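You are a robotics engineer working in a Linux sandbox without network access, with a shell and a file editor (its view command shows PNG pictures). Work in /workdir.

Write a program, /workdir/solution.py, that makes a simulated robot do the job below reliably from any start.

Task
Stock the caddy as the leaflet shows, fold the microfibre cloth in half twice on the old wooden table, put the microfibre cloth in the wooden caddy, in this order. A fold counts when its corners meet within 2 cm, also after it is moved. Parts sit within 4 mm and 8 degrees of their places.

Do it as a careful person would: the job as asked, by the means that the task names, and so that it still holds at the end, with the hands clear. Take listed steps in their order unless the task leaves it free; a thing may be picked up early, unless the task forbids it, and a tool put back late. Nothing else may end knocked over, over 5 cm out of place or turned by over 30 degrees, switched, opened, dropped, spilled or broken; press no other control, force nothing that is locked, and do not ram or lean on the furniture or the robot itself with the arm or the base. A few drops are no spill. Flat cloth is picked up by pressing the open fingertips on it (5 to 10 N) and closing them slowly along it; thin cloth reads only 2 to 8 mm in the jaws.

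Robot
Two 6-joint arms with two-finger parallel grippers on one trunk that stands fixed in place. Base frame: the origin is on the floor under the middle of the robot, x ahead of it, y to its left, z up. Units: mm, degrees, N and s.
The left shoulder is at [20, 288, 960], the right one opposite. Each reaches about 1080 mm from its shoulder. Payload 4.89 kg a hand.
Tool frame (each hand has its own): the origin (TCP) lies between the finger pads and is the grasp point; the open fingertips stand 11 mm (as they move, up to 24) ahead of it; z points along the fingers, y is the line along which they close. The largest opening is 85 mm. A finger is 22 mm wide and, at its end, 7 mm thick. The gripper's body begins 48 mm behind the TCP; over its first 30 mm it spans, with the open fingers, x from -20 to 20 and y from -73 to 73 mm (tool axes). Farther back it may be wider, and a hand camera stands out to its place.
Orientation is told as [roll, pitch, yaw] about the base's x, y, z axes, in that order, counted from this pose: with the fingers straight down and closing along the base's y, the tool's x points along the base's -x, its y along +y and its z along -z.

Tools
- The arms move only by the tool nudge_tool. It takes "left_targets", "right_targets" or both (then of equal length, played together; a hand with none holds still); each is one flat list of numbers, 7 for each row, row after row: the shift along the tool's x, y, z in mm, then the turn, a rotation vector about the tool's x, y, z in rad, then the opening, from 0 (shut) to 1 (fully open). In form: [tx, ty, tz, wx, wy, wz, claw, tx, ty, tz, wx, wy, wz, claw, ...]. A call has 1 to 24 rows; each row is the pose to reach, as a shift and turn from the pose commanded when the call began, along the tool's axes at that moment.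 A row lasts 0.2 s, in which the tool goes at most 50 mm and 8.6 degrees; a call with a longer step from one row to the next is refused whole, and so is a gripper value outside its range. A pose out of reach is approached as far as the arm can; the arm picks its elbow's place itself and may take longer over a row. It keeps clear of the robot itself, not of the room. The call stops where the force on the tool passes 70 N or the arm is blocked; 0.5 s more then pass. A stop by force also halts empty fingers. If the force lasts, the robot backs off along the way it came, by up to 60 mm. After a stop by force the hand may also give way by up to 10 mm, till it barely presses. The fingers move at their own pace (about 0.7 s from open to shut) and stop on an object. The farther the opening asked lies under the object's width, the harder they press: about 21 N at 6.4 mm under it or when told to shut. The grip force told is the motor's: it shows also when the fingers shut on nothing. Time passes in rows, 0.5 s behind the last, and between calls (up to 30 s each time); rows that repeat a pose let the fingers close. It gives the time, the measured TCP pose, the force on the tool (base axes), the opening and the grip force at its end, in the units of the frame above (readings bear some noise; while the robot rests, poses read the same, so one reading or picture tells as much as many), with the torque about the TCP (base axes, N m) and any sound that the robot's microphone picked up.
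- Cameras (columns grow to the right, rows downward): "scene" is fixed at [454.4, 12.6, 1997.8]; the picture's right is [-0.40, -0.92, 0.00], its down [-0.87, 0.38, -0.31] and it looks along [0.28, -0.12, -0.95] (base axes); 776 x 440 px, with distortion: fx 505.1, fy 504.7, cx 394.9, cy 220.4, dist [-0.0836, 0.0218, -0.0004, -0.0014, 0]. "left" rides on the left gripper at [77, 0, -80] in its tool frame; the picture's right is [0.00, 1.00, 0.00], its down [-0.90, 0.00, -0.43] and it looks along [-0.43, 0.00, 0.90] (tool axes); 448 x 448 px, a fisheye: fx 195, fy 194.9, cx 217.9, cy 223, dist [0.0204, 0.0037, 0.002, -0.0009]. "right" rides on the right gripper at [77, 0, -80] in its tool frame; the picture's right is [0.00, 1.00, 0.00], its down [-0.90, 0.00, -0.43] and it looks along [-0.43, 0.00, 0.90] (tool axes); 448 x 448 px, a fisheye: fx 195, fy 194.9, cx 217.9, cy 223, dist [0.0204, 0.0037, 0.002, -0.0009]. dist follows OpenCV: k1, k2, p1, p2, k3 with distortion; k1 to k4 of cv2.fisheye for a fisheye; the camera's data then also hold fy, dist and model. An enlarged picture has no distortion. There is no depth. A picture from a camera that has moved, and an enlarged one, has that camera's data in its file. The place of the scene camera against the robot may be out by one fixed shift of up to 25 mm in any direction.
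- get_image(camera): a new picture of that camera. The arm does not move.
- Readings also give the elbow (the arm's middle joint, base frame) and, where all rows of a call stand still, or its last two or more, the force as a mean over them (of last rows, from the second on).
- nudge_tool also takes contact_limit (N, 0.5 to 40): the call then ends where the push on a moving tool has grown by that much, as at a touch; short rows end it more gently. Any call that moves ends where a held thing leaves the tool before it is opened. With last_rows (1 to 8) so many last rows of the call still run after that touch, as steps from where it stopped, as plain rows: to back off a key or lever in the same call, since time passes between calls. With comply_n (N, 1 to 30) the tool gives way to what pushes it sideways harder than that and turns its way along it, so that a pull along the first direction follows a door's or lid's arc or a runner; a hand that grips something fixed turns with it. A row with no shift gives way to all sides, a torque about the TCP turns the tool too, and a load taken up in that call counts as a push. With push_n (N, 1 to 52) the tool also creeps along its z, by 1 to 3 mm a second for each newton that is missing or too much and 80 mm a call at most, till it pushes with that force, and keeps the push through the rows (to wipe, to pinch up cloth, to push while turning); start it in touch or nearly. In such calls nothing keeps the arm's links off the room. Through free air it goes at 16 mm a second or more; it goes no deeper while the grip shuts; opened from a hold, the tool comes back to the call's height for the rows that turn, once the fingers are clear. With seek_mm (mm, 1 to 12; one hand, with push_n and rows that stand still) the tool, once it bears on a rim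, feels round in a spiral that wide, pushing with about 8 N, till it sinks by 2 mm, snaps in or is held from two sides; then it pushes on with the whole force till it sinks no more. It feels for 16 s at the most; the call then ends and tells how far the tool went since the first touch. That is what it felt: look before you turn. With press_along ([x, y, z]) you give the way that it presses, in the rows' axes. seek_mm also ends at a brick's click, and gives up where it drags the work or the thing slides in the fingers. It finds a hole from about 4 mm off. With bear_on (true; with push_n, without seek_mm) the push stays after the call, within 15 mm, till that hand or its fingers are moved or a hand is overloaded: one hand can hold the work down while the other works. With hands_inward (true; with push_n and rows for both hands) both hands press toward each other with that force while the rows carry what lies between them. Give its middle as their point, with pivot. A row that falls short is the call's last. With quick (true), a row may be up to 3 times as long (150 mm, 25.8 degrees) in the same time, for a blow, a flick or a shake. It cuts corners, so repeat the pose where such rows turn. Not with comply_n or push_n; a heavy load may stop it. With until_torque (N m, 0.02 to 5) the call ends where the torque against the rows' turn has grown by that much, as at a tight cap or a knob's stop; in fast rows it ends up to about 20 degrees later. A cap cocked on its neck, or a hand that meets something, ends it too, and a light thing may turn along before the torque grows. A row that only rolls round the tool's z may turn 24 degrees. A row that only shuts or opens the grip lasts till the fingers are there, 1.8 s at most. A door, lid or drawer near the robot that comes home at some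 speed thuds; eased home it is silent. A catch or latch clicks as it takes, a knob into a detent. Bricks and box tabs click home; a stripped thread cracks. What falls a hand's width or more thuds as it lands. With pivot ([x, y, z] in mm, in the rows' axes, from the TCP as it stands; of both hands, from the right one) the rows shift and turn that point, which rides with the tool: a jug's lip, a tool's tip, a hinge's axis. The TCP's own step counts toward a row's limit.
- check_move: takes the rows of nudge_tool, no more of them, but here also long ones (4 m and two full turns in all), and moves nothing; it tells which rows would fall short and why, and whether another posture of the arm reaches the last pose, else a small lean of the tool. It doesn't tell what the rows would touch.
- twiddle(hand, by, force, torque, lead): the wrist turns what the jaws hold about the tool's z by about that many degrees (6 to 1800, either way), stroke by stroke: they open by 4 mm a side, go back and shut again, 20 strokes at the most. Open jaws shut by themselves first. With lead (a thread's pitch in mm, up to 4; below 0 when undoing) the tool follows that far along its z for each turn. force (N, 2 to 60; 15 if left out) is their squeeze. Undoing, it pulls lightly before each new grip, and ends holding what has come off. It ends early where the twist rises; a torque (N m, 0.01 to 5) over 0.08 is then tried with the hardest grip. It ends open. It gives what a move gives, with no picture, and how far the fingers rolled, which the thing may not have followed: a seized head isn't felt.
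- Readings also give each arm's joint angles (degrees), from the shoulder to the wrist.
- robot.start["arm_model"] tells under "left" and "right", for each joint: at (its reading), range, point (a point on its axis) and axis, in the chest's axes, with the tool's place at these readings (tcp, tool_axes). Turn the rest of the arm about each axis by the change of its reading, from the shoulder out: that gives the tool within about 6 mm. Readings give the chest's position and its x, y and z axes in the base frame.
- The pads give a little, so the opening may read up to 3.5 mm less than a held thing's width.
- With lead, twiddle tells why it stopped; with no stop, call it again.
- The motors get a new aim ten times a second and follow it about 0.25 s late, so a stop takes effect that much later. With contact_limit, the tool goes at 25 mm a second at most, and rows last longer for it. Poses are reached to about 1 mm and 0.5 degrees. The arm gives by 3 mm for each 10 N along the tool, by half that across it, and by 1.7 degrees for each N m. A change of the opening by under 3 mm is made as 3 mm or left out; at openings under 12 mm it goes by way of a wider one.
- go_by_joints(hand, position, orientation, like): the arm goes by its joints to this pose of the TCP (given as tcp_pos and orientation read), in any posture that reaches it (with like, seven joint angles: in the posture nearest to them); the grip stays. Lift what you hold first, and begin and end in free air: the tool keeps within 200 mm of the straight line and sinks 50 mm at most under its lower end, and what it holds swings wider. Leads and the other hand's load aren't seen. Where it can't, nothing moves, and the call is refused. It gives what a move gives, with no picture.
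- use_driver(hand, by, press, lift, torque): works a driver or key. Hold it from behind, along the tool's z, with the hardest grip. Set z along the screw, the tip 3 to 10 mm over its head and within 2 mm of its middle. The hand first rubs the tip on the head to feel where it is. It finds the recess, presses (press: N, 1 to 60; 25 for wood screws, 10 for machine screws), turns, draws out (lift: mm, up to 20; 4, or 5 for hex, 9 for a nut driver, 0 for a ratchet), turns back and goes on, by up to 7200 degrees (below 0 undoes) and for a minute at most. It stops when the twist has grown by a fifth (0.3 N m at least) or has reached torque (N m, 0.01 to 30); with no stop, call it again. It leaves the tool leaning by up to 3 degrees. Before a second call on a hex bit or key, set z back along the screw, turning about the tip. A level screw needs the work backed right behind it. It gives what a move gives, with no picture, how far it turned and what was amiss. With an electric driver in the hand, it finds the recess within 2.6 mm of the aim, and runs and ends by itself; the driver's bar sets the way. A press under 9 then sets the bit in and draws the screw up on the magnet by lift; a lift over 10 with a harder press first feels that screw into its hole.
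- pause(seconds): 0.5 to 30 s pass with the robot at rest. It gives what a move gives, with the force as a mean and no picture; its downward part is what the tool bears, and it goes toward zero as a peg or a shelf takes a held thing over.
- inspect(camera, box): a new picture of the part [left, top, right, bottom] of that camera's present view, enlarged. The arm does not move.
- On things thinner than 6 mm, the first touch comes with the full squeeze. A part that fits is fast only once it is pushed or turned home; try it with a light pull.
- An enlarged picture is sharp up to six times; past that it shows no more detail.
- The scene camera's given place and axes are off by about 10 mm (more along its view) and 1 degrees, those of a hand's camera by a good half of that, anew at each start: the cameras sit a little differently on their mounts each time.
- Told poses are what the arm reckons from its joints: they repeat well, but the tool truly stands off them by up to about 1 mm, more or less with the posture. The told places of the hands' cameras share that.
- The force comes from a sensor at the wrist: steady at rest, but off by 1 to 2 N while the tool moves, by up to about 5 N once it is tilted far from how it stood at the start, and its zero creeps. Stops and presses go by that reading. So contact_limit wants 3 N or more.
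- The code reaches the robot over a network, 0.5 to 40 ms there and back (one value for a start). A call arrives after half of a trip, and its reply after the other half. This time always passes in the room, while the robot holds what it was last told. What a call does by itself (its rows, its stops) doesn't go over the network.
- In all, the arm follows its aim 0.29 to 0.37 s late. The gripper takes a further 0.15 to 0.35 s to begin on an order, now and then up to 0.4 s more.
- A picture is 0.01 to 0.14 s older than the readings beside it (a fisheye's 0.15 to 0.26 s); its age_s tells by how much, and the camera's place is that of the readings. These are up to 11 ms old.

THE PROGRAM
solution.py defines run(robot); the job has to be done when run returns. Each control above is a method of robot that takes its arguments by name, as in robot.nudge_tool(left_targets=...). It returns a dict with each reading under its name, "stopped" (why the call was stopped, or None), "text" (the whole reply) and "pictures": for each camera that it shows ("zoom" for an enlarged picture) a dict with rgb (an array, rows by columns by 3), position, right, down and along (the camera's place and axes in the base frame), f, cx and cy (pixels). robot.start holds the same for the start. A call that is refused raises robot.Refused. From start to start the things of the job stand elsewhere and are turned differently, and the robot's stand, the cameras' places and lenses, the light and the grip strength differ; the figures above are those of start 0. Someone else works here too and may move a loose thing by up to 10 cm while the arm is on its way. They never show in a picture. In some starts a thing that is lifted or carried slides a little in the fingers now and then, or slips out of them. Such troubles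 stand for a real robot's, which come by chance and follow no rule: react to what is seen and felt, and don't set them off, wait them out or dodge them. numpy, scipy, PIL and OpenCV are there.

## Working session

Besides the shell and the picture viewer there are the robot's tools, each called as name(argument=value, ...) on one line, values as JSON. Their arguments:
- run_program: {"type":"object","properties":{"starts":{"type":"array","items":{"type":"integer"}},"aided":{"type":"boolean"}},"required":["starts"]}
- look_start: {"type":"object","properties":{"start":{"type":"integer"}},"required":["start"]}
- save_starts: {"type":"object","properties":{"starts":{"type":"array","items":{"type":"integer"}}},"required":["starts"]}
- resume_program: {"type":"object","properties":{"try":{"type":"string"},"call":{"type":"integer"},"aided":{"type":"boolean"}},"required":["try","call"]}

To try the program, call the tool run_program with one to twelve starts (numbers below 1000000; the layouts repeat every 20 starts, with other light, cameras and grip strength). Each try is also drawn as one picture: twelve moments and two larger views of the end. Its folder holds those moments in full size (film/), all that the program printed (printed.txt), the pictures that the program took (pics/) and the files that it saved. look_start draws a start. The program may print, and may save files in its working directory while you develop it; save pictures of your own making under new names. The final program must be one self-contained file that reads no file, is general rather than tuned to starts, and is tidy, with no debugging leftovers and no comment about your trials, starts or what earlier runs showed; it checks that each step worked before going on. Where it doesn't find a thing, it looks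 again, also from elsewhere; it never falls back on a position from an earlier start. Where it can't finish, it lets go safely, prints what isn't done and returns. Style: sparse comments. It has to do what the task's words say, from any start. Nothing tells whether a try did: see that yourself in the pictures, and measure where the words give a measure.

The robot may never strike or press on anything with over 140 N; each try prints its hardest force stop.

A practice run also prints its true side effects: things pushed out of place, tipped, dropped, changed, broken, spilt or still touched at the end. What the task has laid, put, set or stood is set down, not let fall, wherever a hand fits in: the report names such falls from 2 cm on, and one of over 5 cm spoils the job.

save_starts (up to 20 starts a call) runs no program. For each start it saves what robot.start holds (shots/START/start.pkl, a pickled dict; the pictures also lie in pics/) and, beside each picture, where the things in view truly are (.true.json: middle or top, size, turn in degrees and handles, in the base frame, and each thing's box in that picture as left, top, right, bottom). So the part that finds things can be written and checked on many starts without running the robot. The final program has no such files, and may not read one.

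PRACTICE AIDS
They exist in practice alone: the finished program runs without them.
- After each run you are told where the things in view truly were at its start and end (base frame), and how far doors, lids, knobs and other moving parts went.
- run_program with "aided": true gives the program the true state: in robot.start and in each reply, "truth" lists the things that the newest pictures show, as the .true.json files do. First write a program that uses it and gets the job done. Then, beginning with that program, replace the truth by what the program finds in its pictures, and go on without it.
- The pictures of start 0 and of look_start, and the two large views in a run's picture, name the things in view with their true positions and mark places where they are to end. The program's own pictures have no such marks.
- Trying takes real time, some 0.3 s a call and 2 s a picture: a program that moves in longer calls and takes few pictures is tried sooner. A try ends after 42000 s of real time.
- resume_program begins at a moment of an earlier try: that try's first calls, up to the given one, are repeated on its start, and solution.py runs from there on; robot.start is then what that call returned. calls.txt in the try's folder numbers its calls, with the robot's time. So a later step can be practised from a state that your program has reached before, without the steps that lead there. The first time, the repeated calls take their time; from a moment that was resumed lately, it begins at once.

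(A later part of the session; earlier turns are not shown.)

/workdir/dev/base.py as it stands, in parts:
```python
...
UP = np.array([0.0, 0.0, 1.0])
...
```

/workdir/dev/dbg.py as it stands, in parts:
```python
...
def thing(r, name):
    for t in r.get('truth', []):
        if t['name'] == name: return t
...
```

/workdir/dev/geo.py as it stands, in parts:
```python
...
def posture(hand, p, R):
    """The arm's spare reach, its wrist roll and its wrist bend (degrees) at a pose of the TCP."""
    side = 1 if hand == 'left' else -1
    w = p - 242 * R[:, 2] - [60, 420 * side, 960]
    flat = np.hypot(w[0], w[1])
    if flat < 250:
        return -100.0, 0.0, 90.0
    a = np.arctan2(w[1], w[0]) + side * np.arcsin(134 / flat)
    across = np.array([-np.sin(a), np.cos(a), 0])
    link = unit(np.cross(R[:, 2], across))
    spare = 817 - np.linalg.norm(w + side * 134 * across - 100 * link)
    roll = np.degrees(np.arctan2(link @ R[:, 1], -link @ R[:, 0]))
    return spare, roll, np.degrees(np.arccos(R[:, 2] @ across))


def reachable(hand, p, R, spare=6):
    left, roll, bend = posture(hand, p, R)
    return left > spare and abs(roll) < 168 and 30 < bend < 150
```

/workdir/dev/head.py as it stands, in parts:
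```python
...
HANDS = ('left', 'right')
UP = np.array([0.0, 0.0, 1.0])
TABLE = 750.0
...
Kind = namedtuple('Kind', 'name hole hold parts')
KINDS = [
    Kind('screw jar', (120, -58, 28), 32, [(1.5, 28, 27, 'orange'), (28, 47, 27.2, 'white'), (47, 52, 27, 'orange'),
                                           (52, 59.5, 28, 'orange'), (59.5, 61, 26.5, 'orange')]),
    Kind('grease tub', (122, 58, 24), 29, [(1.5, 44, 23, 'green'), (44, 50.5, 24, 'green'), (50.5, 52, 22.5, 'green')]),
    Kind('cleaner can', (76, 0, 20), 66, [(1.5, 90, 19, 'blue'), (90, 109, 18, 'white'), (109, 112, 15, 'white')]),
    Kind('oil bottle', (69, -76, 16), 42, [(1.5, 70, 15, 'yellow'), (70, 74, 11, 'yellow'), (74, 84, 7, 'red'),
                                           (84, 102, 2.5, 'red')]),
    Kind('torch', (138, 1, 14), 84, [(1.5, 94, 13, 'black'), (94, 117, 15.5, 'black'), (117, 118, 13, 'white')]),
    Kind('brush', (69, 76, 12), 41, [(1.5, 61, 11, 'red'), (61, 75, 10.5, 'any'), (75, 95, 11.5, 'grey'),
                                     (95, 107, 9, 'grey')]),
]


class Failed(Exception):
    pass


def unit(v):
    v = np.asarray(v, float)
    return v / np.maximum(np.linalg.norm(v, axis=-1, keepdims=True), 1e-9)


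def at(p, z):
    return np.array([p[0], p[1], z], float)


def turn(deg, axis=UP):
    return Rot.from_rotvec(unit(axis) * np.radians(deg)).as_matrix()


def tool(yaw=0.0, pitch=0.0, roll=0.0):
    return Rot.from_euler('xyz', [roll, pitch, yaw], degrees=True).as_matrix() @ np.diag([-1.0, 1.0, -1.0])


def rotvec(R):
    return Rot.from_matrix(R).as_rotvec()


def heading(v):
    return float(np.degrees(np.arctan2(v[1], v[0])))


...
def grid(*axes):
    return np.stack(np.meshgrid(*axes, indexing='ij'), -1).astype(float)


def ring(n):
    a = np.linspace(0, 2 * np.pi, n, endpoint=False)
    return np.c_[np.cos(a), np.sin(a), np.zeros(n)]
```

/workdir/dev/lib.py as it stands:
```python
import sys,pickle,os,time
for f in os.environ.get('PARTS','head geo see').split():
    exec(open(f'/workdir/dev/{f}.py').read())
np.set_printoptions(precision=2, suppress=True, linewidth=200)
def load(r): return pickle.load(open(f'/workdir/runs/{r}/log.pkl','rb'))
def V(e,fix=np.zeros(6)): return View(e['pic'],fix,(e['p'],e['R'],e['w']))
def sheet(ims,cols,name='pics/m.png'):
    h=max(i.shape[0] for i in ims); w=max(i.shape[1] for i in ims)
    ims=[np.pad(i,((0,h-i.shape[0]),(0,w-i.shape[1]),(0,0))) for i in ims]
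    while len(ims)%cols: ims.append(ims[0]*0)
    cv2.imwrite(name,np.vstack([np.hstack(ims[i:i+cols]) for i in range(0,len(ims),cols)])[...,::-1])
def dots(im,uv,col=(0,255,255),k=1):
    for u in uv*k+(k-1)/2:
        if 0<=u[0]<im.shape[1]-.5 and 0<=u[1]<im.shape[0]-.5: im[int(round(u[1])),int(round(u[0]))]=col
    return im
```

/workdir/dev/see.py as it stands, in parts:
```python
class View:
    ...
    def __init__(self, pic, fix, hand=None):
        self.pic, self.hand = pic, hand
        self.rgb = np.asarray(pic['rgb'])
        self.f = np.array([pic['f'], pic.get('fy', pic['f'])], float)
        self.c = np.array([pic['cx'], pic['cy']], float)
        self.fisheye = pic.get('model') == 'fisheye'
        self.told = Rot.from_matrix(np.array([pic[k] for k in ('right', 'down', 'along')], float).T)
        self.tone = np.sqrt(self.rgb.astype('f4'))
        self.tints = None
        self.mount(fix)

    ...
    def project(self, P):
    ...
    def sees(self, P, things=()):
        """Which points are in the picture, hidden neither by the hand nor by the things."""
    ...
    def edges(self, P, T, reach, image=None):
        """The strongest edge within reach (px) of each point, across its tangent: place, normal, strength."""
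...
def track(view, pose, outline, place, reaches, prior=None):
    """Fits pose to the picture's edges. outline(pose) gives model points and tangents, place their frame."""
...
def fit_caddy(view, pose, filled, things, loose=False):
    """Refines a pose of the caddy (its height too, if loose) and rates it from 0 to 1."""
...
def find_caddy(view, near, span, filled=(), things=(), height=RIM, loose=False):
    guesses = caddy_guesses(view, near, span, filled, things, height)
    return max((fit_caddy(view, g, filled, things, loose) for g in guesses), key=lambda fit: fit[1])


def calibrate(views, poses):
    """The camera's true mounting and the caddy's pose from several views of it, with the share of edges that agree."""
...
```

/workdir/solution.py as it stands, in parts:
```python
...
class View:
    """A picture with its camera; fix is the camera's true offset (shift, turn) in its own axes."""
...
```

```bash
cd /workdir && cat > /tmp/a.py <<'EOF'
exec(open('dev/lib.py').read())
FIX={}
for s in range(4):
    L,T=load(f'014_start{s}'); c=T['wooden caddy',False]; t0=time.time()
    pose,q=find_caddy(V(L[0]),(700,-200),300,loose=True); print(s,c['centre'],c['yaw']+90,pose,round(q,2),round(time.time()-t0,1))
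    for tags in (('survey','calib','cloth','leaf'),('survey','calib'),('survey','calib_zoom','cloth','leaf')):
        views=[V(e) for e in L if e['tag'] in tags and e['pic']['f']>190]; poses=[]
        for v in views:
            p,q=find_caddy(v,pose,30,height=pose[3],loose=True); poses.append(p)
        fix,po,ag=calibrate(views,poses); print(fix[:3],np.degrees(fix[3:]),po,round(ag,2)); FIX.setdefault(s,fix)
        print('    ',*[(fit_caddy(V(e,fix),po,(),())[0]-po)[:2].round(1) for e in L if e['tag'] in('survey','calib','cloth','leaf')])
pickle.dump(FIX,open('/tmp/fix.pkl','wb'))
EOF
python /tmp/a.py
```

```text
0 [730.0, -178.0, 765.0] 0.0 [ 736.84 -176.96   -0.4   768.44] 0.87 0.7
[  0.12   0.03 -11.65] [ 0.16 -0.08  0.14] [ 730.59 -177.23   -0.59  778.8 ] 0.86
     [0.3 0.2] [0.3 0. ] [-0.3  0.1] [-0.3  0.1] [0.  0.3] [-0.1  0. ] [-0.2 -0.1] [-0.  -0.7]
[  0.1    0.22 -11.75] [ 0.18 -0.08  0.13] [ 730.59 -177.19   -0.57  779.03] 0.86
     [0.2 0.1] [ 0.3 -0.1] [-0.2 -0. ] [-0.2  0.1] [-0.   0.3] [-0.2 -0.1] [-0.1 -0.2] [-0.1 -0.8]
[ -0.72  -0.73 -11.94] [0.11 0.   0.06] [ 730.49 -177.25   -0.41  779.62] 0.86
     [-0.3 -0.4] [-0.4 -0.7] [ 0.3 -0.6] [0.4 0.4] [-0.5  0.9] [-1.  -0.7] [-0.  -0.2] [-0.5 -1.3]
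1 [698.0, -45.0, 765.0] 0.0 [701.65 -43.65  -0.03 779.75] 0.91 0.7
[ 0.75 -2.52 -4.39] [-0.14 -0.43 -0.32] [697.92 -46.17   0.04 779.69] 0.84
     [0.3 0.2] [-0.1  0.1] [-0.3 -0.2] [-0.   0.2] [ 0.  -0.2] [ 0.2 -0. ] [-0.1 -0.1] [-0.2 -0.2]
[ 0.83 -2.22 -4.78] [-0.13 -0.44 -0.35] [697.94 -46.19   0.08 780.22] 0.88
     [0.2 0.1] [-0.1  0.1] [-0.3 -0.2] [0.  0.3] [-0.  -0.2] [-0.1 -0.1] [-0.1 -0.1] [-0.5 -0.4]
[-0.79 -2.6  -5.44] [-0.15 -0.27 -0.35] [697.71 -46.4    0.18 781.21] 0.84
     [-0.3 -0.2] [-0.4 -0.6] [ 0.5 -0.6] [1.  0.8] [-0.6  0.5] [-0.9 -0.6] [-0.1 -0.4] [-1.2 -1.1]
2 [631.0, -246.0, 765.0] -1.0 [ 627.   -252.22   -1.02  771.86] 0.85 0.8
[ 5.77  3.23 -7.47] [-0.59  0.12 -0.  ] [ 631.19 -246.02   -0.94  778.58] 0.87
     [-0.1  0.3] [ 0. -0.] [ 0. -0.] [-0.1 -0. ] [-0.2 -0.1] [-0.2 -0.2] [-0.2 -0.1] [0.1 0.1]
[ 5.63  3.08 -7.38] [-0.61  0.16 -0.04] [ 631.16 -246.06   -0.88  778.47] 0.87
     [-0.   0.3] [ 0. -0.] [-0.  -0.1] [-0.1  0. ] [-0.1 -0. ] [-0.2 -0.2] [-0.  0.] [0.4 0. ]
[ 4.97  2.79 -7.5 ] [-0.57  0.18 -0.01] [ 631.04 -246.01   -0.84  779.23] 0.87
     [-0.5 -0.2] [-0.5 -0.6] [ 0.6 -0.6] [0.6 0.2] [-0.6  0.5] [-1.  -0.7] [-0.4 -0.3] [-0.3 -0.3]
3 [668.0, -184.0, 765.0] -2.0 [ 669.12 -187.81   -2.77  777.63] 0.85 0.9
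[ 1.01  1.15 -1.62] [ 0.11  0.32 -0.07] [ 668.37 -185.24   -2.58  780.14] 0.84
     [0.1 0.2] [-0.1  0.2] [ 0.1 -0.1] [-0.1  0. ] [-0.  -0.1] [ 0.2 -0.2] [-0.1  0. ] [-0.2 -0.2]
[ 1.01  1.36 -1.89] [ 0.12  0.31 -0.05] [ 668.4  -185.24   -2.58  780.48] 0.84
     [0.1 0.2] [-0.1  0.2] [ 0.1 -0. ] [-0.1  0. ] [-0.1 -0.1] [-0.  -0.2] [-0.2 -0. ] [-0.4 -0.2]
[ 0.04  1.11 -1.69] [ 0.18  0.43 -0.13] [ 668.23 -185.36   -2.41  781.07] 0.84
     [-0.5 -0.3] [-0.4 -0.5] [ 0.6 -0.6] [0.5 0.3] [-0.4  0.4] [-0.8 -0.7] [-0.1  0. ] [-0.7 -0.7]
```

```bash
cd /workdir && cat > /tmp/a.py <<'EOF'
exec(open('dev/lib.py').read())
FIX=pickle.load(open('/tmp/fix.pkl','rb'))
for s in range(4):
    L,T=load(f'014_start{s}'); c=T['wooden caddy',False]
    for i in (3,5,9,11):
        z=V(L[i+1],FIX[s]); v=V(L[i],FIX[s])
        # warp zoom into fisheye at 3x and align
        uv=grid(np.arange(448),np.arange(448))[...,::-1]
        d=np.dstack([(uv-z.c)/z.f,np.ones((448,448))])@z.axes.T+z.eye
        q=v.project(d).astype('f')
        A=cv2.GaussianBlur(z.tone.mean(2),(0,0),z.f[0]/195*.8)
        def res(x):
            B=cv2.remap(v.tone.mean(2),q[...,0]+np.float32(x[0]),q[...,1]+np.float32(x[1]),cv2.INTER_CUBIC)
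            a=np.stack(np.gradient(A))[:,20:-20,20:-20].ravel(); b=np.stack(np.gradient(cv2.GaussianBlur(B,(0,0),1)))[:,20:-20,20:-20].ravel()
            return -(a@b)/np.linalg.norm(a)/np.linalg.norm(b)
        g=np.arange(-1,1.01,.125); fx=[res((x,0)) for x in g]; fy=[res((0,y)) for y in g]
        pk=lambda f:(lambda c:-c[1]/2/c[0])(np.polyfit(g[max(0,np.argmin(f)-4):np.argmin(f)+5],f[max(0,np.argmin(f)-4):np.argmin(f)+5],2))
        print(s,z.f[0],round(pk(fx),2),round(pk(fy),2),end=' | ')
    print()
EOF
python /tmp/a.py
```

```text
0 353.5 -0.75 0.78 | 0 437.0 -0.37 -0.37 | 0 368.9 -0.35 -0.45 | 0 507.7 -0.62 -0.44 | 
1 352.3 -1.03 -0.38 | 1 436.2 -0.44 -0.27 | 1 363.5 -0.34 -0.44 | 1 510.3 -0.38 -0.37 | 
2 349.6 -0.35 -0.47 | 2 437.6 -0.21 -0.3 | 2 360.1 -0.43 -0.45 | 2 509.2 -0.43 -0.5 | 
3 351.7 -0.07 -0.05 | 3 447.5 -0.34 -0.35 | 3 355.7 -0.09 1.44 | 3 506.6 -0.39 -0.45 | 
```

```bash
cd /workdir && sed -i "s/self.c = np.array(\[pic\['cx'\], pic\['cy'\]\], float)/self.c = np.array([pic['cx'], pic['cy']]) - 0.5/" dev/see.py && cat > dev/items.py <<'EOF'


def upright(axis):
    """A frame whose z is the axis."""
    x = unit(np.cross([0.0, 1.0, 0.0] if abs(axis[1]) < 0.8 else UP, axis))
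    return np.c_[x, np.cross(axis, x), axis]


class Thing:
    """One of the round items, by the middle of its foot and its axis."""

    def __init__(self, kind, foot, axis=UP):
        self.kind, self.foot, self.axis = kind, np.array(foot, float), unit(axis)
        self.frame = upright(self.axis)
        self.length = kind.parts[-1][1]
        self.radius = max(part[2] for part in kind.parts)
        self.middle = self.foot + self.axis * self.length / 2
        self.stands = self.axis[2] > 0.96

    def moved(self, p, R):
        return Thing(self.kind, p + R @ self.foot, R @ self.axis)

    def cloud(self):
        P = [[0, 0, z] + r * ring(int(r) + 6) for a, b, r, _ in self.kind.parts
             for z in np.linspace(a, b, int((b - a) / 9) + 2)]
        P += [[0, 0, z] + r * ring(int(r) + 1) for z in (0, self.length) for r in (0, self.kind.parts[-1][2] / 2)]
        return self.foot + np.vstack(P) @ self.frame.T

    def blocks(self, eye, P, grow=0.0, reach=1.0):
        """Which lines of sight from the eye to the points pass through it."""
        o, d = (eye - self.foot) @ self.frame, (P - eye) @ self.frame
        dz = np.where(np.abs(d[..., 2]) < 1e-6, 1e-6, d[..., 2])
        closest = -(d[..., :2] @ o[:2]) / np.maximum((d[..., :2] ** 2).sum(-1), 1e-9)
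        hit = np.zeros(P.shape[:-1], bool)
        for a, b, r, _ in self.kind.parts:
            ta, tb = (a - grow - o[2]) / dz, (b + grow - o[2]) / dz
            lo, hi = np.maximum(np.minimum(ta, tb), 0), np.minimum(np.maximum(ta, tb), reach)
            t = np.clip(closest, lo, hi)[..., None]
            hit |= (lo < hi) & (np.linalg.norm(o[:2] + t * d[..., :2], axis=-1) < r + grow)
        return hit

    def outline(self, view, things=()):
        """Points and tangents, in its own frame, of its contour and of the borders between its colours."""
        eye = (view.eye - self.foot) @ self.frame
        P, T, border = [], [], []
        parts = self.kind.parts
        for i, (a, b, r, colour) in enumerate(parts):
            n = ring(int(3 * r) + 4)
            for z, other in ((a, parts[max(i - 1, 0)][3]), (b, colour)):
                P.append([0, 0, z] + r * n)
                T.append(np.cross(UP, n))
                border += [other != colour] * len(n)
            if np.hypot(*eye[:2]) > r + 1:
                angle = np.degrees(np.arccos(r / np.hypot(*eye[:2])))
                count = int((b - a) / 2.5)
                for side in (-1, 1):
                    edge = r * turn(heading(eye) + side * angle)[:, 0]
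                    P.append(edge + np.linspace(a, b, count + 2)[1:-1, None] * UP)
                    T.append(np.tile(UP, (count, 1)))
                    border += [False] * count
        P, T = np.vstack(P), np.vstack(T)
        W = self.foot + P @ self.frame.T
        ok = np.where(border, ~self.blocks(view.eye, W, -0.1), ~self.blocks(view.eye, W, -0.1, 9.0))
        ok &= view.sees(W, things)
        return P[ok], T[ok]

    def skin(self):
        """Points, normals, areas and colours of its surface, in its own frame."""
        P, N, area, colours = [], [], [], []
        parts = self.kind.parts
        for a, b, r, colour in parts:
            count = int((b - a) / 10) + 1
            for z in np.linspace(a, b, 2 * count + 1)[1::2]:
                P.append([0, 0, z] + 0.9 * r * ring(8))
                N.append(ring(8))
                area += [(b - a) / count * r * np.pi / 4] * 8
                colours += [colour] * 8
        for (_, _, r, colour), z, side in ((parts[0], 0, -1), (parts[-1], self.length, 1)):
            P.append([0, 0, z] + 0.75 * r * ring(8))
            N.append(np.tile(side * UP, (8, 1)))
            area += [r * r * np.pi / 8] * 8
            colours += [colour] * 8
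        return np.vstack(P), np.vstack(N), np.array(area), colours


def fit_thing(view, thing, slack, things=(), reaches=(3, 2, 1.2)):
    """Refines a thing's pose from its edges. slack: how far it may shift and tilt along its own axes."""
    def place(q):
        return thing.foot + thing.frame @ q[:3], thing.frame @ Rot.from_rotvec([q[3] / 60, q[4] / 60, 0]).as_matrix()

    def outline(q):
        o, R = place(q)
        now = Thing(thing.kind, o, R[:, 2])
        return [v @ now.frame.T @ R for v in now.outline(view, things)]

    o, R = place(track(view, np.zeros(5), outline, place, reaches, lambda q: np.repeat(q / slack, 4)))
    return Thing(thing.kind, o, R[:, 2])
EOF
cat > /tmp/a.py <<'EOF'
import os; os.environ['PARTS']='head geo see items'
exec(open('dev/lib.py').read())
FIX={}
for s in range(4):
    L,T=load(f'014_start{s}')
    pose,q=find_caddy(V(L[0]),(700,-200),300,loose=True)
    views=[V(e) for e in L if e['tag'] in ('survey','calib','cloth','leaf')]
    FIX[s]=calibrate(views,[find_caddy(v,pose,30,height=pose[3],loose=True)[0] for v in views])[0]
pickle.dump(FIX,open('/tmp/fix.pkl','wb'))
ims=[]
for s in (0,2):
    L,T=load(f'015_start{s}')
    for pre in ('prezoom ',):
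      for e in L:
        if e['tag'].startswith(pre):
            n=e['tag'][len(pre):]; t=[t for t in e['truth'] if t['name']==n][0]; k=[k for k in KINDS if k.name.split()[-1] in n][0]
            if t['tilt']>10: continue
            v=V(e,FIX[s]); th=Thing(k,at(t['centre'],t['foot_top_z'][0]))
            f=fit_thing(v,th,np.array([9,9,9,9,9.])); print(s,n,f.foot-th.foot,f.axis*57,(f.foot-e['p'])@e['R'])
            P,Tn=f.outline(v); ims.append(dots(v.rgb.copy(),v.project(f.foot+P@f.frame.T)))
L,T=load('014_start3')
for e in L:
    if e['tag'].startswith('itemzoom'):
        n=e['tag'][9:]; t=T[n,False]; k=[k for k in KINDS if k.name.split()[-1] in n][0]
        v=V(e,FIX[3]); th=Thing(k,at(t['centre'],750))
        f=fit_thing(v,th,np.array([9,9,.1,.1,.1])); print(n,f.foot-th.foot,f.axis*57)
        P,Tn=f.outline(v); ims.append(dots(v.rgb.copy(),v.project(f.foot+P@f.frame.T)))
sheet([i[:,50:400] for i in ims[:6]+ims[-6:]],6)
EOF
python /tmp/a.py
```

```text
0 orange screw jar [ 0.69  0.44 -0.31] [-0.85 -0.14 56.99] [-0.09  0.25 50.61]
0 green grease tub [ 0.22  0.81 -0.84] [ 0.37  0.01 57.  ] [-0.82  0.29 50.04]
0 blue cleaner can [-0.05  1.5   0.27] [ 0.29 -0.5  57.  ] [-0.39  1.26 90.92]
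0 yellow oil bottle [ 1.22  0.9  -1.12] [-2.05 -1.86 56.93] [12.15 -0.04 64.  ]
0 small black torch [0.09 0.6  0.56] [ 0.3  -0.67 57.  ] [  0.08   1.22 102.95]
0 red round brush [0.95 0.94 0.55] [ 0.52 -0.67 56.99] [ 0.29  1.13 64.15]
2 orange screw jar [ 1.44  0.68 -0.01] [-0.96  0.17 56.99] [-2.09  0.36 50.13]
2 green grease tub [ 1.33  1.11 -0.71] [-0.64  0.62 56.99] [-1.9   0.61 49.91]
2 yellow oil bottle [0.52 0.84 0.11] [-2.6  -2.13 56.9 ] [-1.26  0.14 63.39]
2 small black torch [0.41 1.07 0.85] [ 0.14 -0.46 57.  ] [ -1.38   0.84 102.75]
2 red round brush [ 0.91  1.13 -0.63] [ 0.88 -1.11 56.98] [-0.62  1.45 64.43]
orange screw jar [ 0.56 -1.49 -0.02] [-0.07  0.   57.  ]
green grease tub [ 0.7  -1.64 -0.02] [-0.01  0.   57.  ]
blue cleaner can [ 0.42 -1.61  0.02] [ 0.04  0.01 57.  ]
yellow oil bottle [ 0.57 -1.24 -0.  ] [-0.87 -0.02 56.99]
small black torch [ 0.63 -1.32 -0.01] [-0.01  0.06 57.  ]
red round brush [ 0.83 -1.37 -0.01] [ 0.01 -0.01 57.  ]
```

View /workdir/pics/m.png

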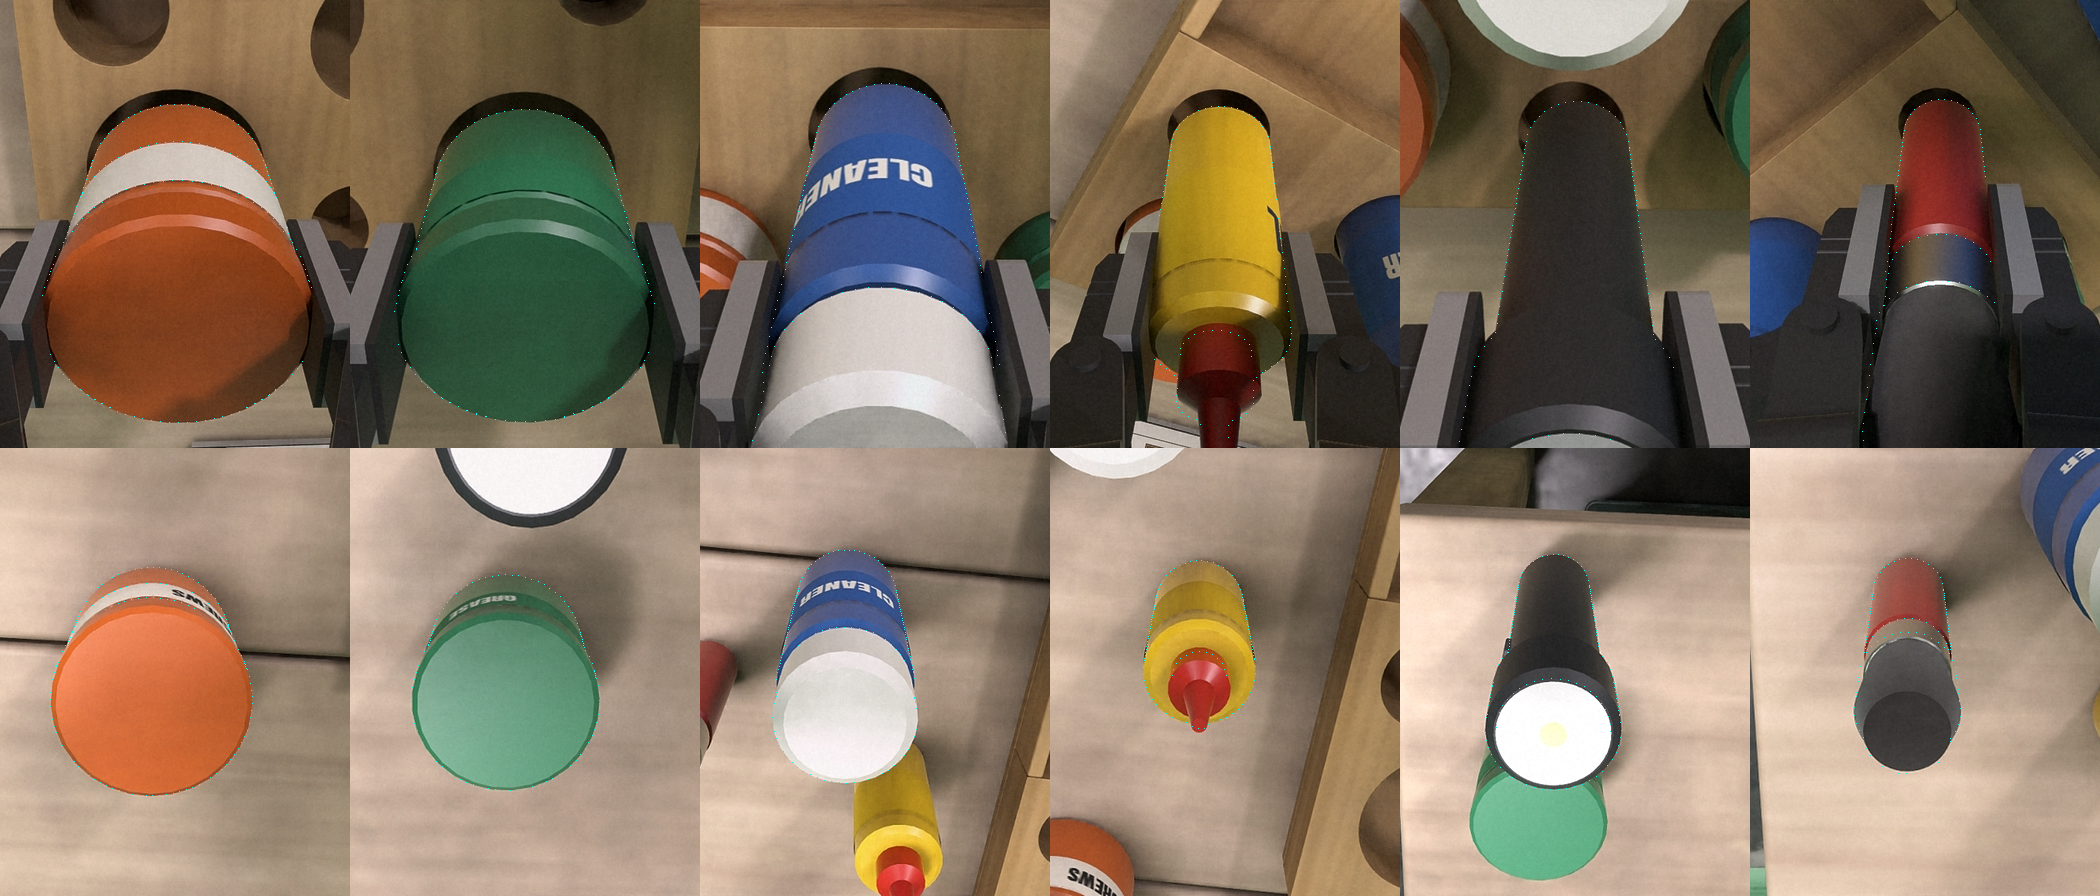

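```bash
cd /workdir && python - <<'EOF'
s=open('/tmp/a.py').read()
s=s.replace("""'oil bottle':(lambda p:[(1.5,p[0],15,'yellow'),(p[0],p[1],p[2],'yellow'),(p[1],p[3],p[4],'red'),(p[3],p[5],p[6],'red'),(p[5],102,p[7],'red')],[68,71,12,80,7.5,90,3.3,2])""","""'oil bottle':(lambda p:[(1.5,p[0],15,'yellow'),(p[0],p[1],p[2],'red'),(p[1],p[3],p[4],'red'),(p[3],102,p[5],'red')],[68,80,8,90,3.6,2])""").replace("for k in KINDS:\n    mk","for k in KINDS[3:]:\n    mk")
open('/tmp/a.py','w').write(s)
EOF
python /tmp/a.py
```

```text
oil bottle 0.705 0.722 [68.  79.5  7.7 90.   3.6  1.7]
oil bottle 0.731 0.731 [68.  79.5  7.7 90.   3.6  1.7]Traceback (most recent call last):
  File "/tmp/a.py", line 36, in <module>
    c=[sc(p+np.eye(len(p))[i]*d)-abs(d)*.001 for d in st]; p[i]+=st[int(np.argmax(c))]
       ~~^^^^^^^^^^^^^^^^^^^^^^^
  File "/tmp/a.py", line 30, in sc
    t=Thing(k._replace(parts=mk(p)),f.foot,f.axis); P,Tn=t.outline(v); W=t.foot+P@t.frame.T
                                                         ~~~~~~~~~^^^
  File "<string>", line 59, in outline
    c = c.reshape(-1, n).repeat(nrep, 0)
ValueError: negative dimensions are not allowed
```

```bash
cd /workdir && sed -i 's/count = int((b - a) \/ 2.5)/count = max(0, int((b - a) \/ 2.5))/' dev/items.py && sed -i 's/KINDS\[3:\]/KINDS[4:]/' /tmp/a.py && python /tmp/a.py
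```

```text
torch 0.885 0.904 [ 94.  116.   15.5 115.8  13. ]
torch 0.904 0.904 [ 94.  116.   15.5 115.8  13. ]
brush 0.627 0.682 [61.  75.5 10.3 85.  10.5 95.  11.5  8.7]
brush 0.703 0.725 [61.  75.5 10.3 88.  10.5 96.  11.5  8.7]
```

```bash
cd /workdir && python - <<'EOF'
s=open('dev/head.py').read()
i=s.index('KINDS = ['); j=s.index('class Failed')
s=s[:i]+'''KINDS = [
    Kind('screw jar', (120, -58, 28), 32, [(1.5, 27.5, 27, 'orange'), (27.5, 49, 27.2, 'white'),
                                           (49, 52, 26, 'orange'), (52, 59, 28, 'orange'), (59, 61, 26.5, 'orange')]),
    Kind('grease tub', (122, 58, 24), 29, [(1.5, 44, 23, 'green'), (44, 50, 24, 'green'), (50, 52, 22.5, 'green')]),
    Kind('cleaner can', (76, 0, 20), 66, [(1.5, 87, 19, 'blue'), (87, 90, 17, 'blue'), (90, 109, 18, 'white'),
                                          (109, 112, 15.6, 'white')]),
    Kind('oil bottle', (69, -76, 16), 42, [(1.5, 68, 15, 'yellow'), (68, 79.5, 7.7, 'red'), (79.5, 90, 3.6, 'red'),
                                           (90, 102, 1.8, 'red')]),
    Kind('torch', (138, 1, 14), 84, [(1.5, 94, 13, 'black'), (94, 116, 15.5, 'black'), (116, 117.5, 13, 'white')]),
    Kind('brush', (69, 76, 12), 41, [(1.5, 61, 11, 'red'), (61, 75.5, 10.3, 'any'), (75.5, 87, 10.5, 'grey'),
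                                     (87, 96, 11.5, 'grey'), (96, 107, 8.7, 'grey')]),
]


'''+s[j:]
open('dev/head.py','w').write(s)
EOF
cat > dev/body.py <<'EOF'


class Body:
    """The two arms and the right hand's camera."""

    def __init__(self, robot):
        self.robot = robot
        self.read = dict(robot.start)
        self.claw = {h: min(1.0, self.width(h) / 85) for h in HANDS}
        self.fix = np.zeros(6)
        pic, p, R = robot.start['pictures']['right'], self.pos('right'), self.rot('right')
        self.lens = dict(pic, **{k: R.T @ pic[k] for k in ('right', 'down', 'along')},
                         position=R.T @ (pic['position'] - p))

    def pos(self, h):
        return np.array(self.read[h + '_tcp_pos'], float)

    def rot(self, h):
        roll, pitch, yaw = self.read[h + '_orientation']
        return tool(yaw, pitch, roll)

    def width(self, h):
        return self.read[h + '_gripper_width']

    def nudge(self, **args):
        """Returns why the call ended early, or None."""
        reply = self.robot.nudge_tool(**args)
        self.read.update(reply)
        return reply['stopped'] or next((key for key in reply if 'out of reach' in key), None)

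    def play(self, paths, **options):
        """paths: for each hand a list of (position, rotation, opening)."""
        bases = {h: (self.pos(h), self.rot(h)) for h in paths}
        for i in range(0, len(next(iter(paths.values()))), 24):
            args = {}
            for h, path in paths.items():
                (p0, R0), rows = bases[h], path[i:i + 24]
                args[h + '_targets'] = [float(v) for p, R, claw in rows
                                        for v in (*(p - p0) @ R0, *rotvec(R0.T @ R), np.clip(claw, 0, 1))]
                bases[h], self.claw[h] = rows[-1][:2], rows[-1][2]
            stopped = self.nudge(**args, **options)
            if stopped:
                return stopped
        return None

    def go(self, goals, step=42.0, hold=0, **options):
        """goals: for each hand (position, rotation, opening); what is None or left out stays."""
        ways, count = {}, 1
        for h, goal in goals.items():
            p, R, claw = (*goal, None, None)[:3]
            start = self.pos(h), self.rot(h)
            ways[h], length, angle = way(h, *start, start[0] if p is None else p, start[1] if R is None else R)
            self.claw[h] = self.claw[h] if claw is None else claw
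            count = max(count, int(np.ceil(max(length / step, angle / 7.8))))
        times = [*np.arange(1, count + 1) / count] + [1.0] * hold
        return self.play({h: [(*ways[h](t), self.claw[h]) for t in times] for h in goals}, **options)

    def still(self, claws, **options):
        for h, rows in claws.items():
            self.claw[h] = rows[-1]
        return self.nudge(**{h + '_targets': [float(v) for claw in rows for v in (0, 0, 0, 0, 0, 0, claw)]
                             for h, rows in claws.items()}, **options)

    def view_from(self, p, R, width):
        """What the right hand's camera would cover with the hand at this pose."""
        pic = dict(self.lens, **{k: R @ self.lens[k] for k in ('right', 'down', 'along')},
                   position=p + R @ self.lens['position'])
        return View(pic, self.fix, (p, R, width))

    def look(self, points=None):
        """A picture from the right hand, enlarged round the points where the lens allows."""
        hand = self.pos('right'), self.rot('right'), self.width('right')
        if points is not None:
            view = self.view_from(*hand)
            uv = view.project(points)
            middle, half = (uv.min(0) + uv.max(0)) / 2, max(np.ptp(uv, axis=0).max() / 2 + 8, 45)
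            if half < 125 and np.linalg.norm(np.abs(middle - view.c) + half) < 215:
                box = [float(v) for v in (*(middle - half), *(middle + half))]
                return View(self.robot.inspect(camera='right', box=box)['pictures']['zoom'], self.fix, hand)
        return View(self.robot.get_image(camera='right')['pictures']['right'], self.fix, hand)

    def look_from(self, eye, R):
        p = np.array(eye, float) - R @ self.lens['position']
        while not reachable('right', p, R, 15) and p[0] > 450:
            p -= 15 * unit(at(p - BASES['right'], 0))
        self.go({'right': (p, R, 1)}, hold=2)
        return self.look()
EOF
python - <<'EOF'
s=open('/workdir/dev/geo.py').read()
s=s.replace("w = p - 242 * R[:, 2] - [60, 420 * side, 960]","w = p - 242 * R[:, 2] - BASES[hand]")
s+='''

def way(hand, p0, R0, p1, R1):
    """A straight move that turns about the upright the way the wrist allows: pose(t), length, angle."""
    q = Rot.from_matrix(R1 @ R0.T).as_quat()
    twist = (np.degrees(2 * np.arctan2(q[2], q[3])) + 180) % 360 - 180
    wanted = posture(hand, p0, R0)[1] - posture(hand, p1, R1)[1]
    twist += 360 * np.round((wanted - twist) / 360)
    lean = rotvec(R0.T @ turn(-twist) @ R1)
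    shift = np.asarray(p1, float) - p0

    def pose(t):
        return p0 + t * shift, turn(t * twist) @ R0 @ Rot.from_rotvec(t * lean).as_matrix()

    return pose, np.linalg.norm(shift), abs(twist) + np.degrees(np.linalg.norm(lean))
'''
open('/workdir/dev/geo.py','w').write(s)
s=open('/workdir/dev/head.py').read()
s=s.replace("UP = np.array","BASES = {'left': np.array([60.0, 420.0, 960.0]), 'right': np.array([60.0, -420.0, 960.0])}\nUP = np.array",1)
open('/workdir/dev/head.py','w').write(s)
EOF
cat > dev/spy.py <<'EOF'

# ---- development only ----
import pickle, time
np.set_printoptions(precision=1, suppress=True, linewidth=200)
LOG=[]; TT={}; TAG=['']
class Spy:
    def __init__(s, robot):
        s.r=robot; s.start=robot.start; s.Refused=robot.Refused; s.last=dict(robot.start); s.note(robot.start)
    def note(s, r):
        for t in r.get('truth') or []: TT[t['name'],'top' in t]=t
        if 'clock' in r and 'right_tcp_pos' in r: s.last=r
        if r.get('stopped') and 'as much as was asked' not in r['stopped']: print('   STOP', r.get('clock'), r['stopped'][:110])
        for k in r:
            if 'heard' in k or 'reach' in k: print('   ', r.get('clock'), k, r[k])
    def __getattr__(s, name):
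        def call(**kw):
            r=getattr(s.r,name)(**kw); s.note(r)
            if name in('get_image','inspect'):
                L=s.last; o=L['right_orientation']
                LOG.append(dict(tag=TAG[0],t=L['clock'],pic=next(iter(r['pictures'].values())),p=np.array(L['right_tcp_pos']),R=tool(o[2],o[1],o[0]),w=L['right_gripper_width'],truth=r.get('truth')))
            return r
        return call
def dump(**kw): TT.update(kw); pickle.dump((LOG,TT),open('log.pkl','wb'))
EOF
cat > dev/e10.py <<'EOF'
def run(robot):
    robot=Spy(robot); b=Body(robot); TAG[0]='survey'
    b.go({'left':((420,520,1080),tool(),1)})
    views=[b.look_from((690,-250,1170),tool())]
    pose,q=find_caddy(views[0],(700,-200),300,loose=True); print(pose,q)
    TAG[0]='calib'
    for dx,dy,z,yaw,pitch in ((60,-170,1050,0,0),(40,-80,1070,80,0),(-10,-40,1040,140,-15),(40,60,1040,-80,0),(-90,100,1110,10,-25)):
        views.append(b.look_from((pose[0]+dx,pose[1]+dy,z),tool(yaw,pitch)))
    fits=[find_caddy(v,pose,30,height=pose[3],loose=True) for v in views]
    b.fix,pose,ag=calibrate(views,[f[0] for f in fits]); print(b.fix/MOUNT,pose,ag,[round(f[1],2) for f in fits],TT['wooden caddy',False])
    for n in ['orange screw jar','green grease tub','blue cleaner can','yellow oil bottle','small black torch','red round brush']:
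        t=TT[n,False]; P=at(t['centre'],750); d=P-[60,-420,750]; pit=-max(0,(np.linalg.norm(d)-840)/5)
        R=tool(heading(d)+np.random.uniform(-50,50)*(pit==0),pit); TAG[0]='hover '+n
        b.go({'right':(at(P,915),R,.7)},hold=2); b.look()
    TAG[0]='cloth'; c=TT['microfibre cloth',False]['centre']
    b.go({'right':((700,-200,1080),tool(),1)})
    b.look_from((c[0]-60,c[1]-60,1100),tool(30))
    dump(fix=b.fix,pose=pose)
EOF
cat dev/{head,geo,see,items,body,spy,e10}.py > solution.py; python -c "import solution"
```

```text
(no output)
```

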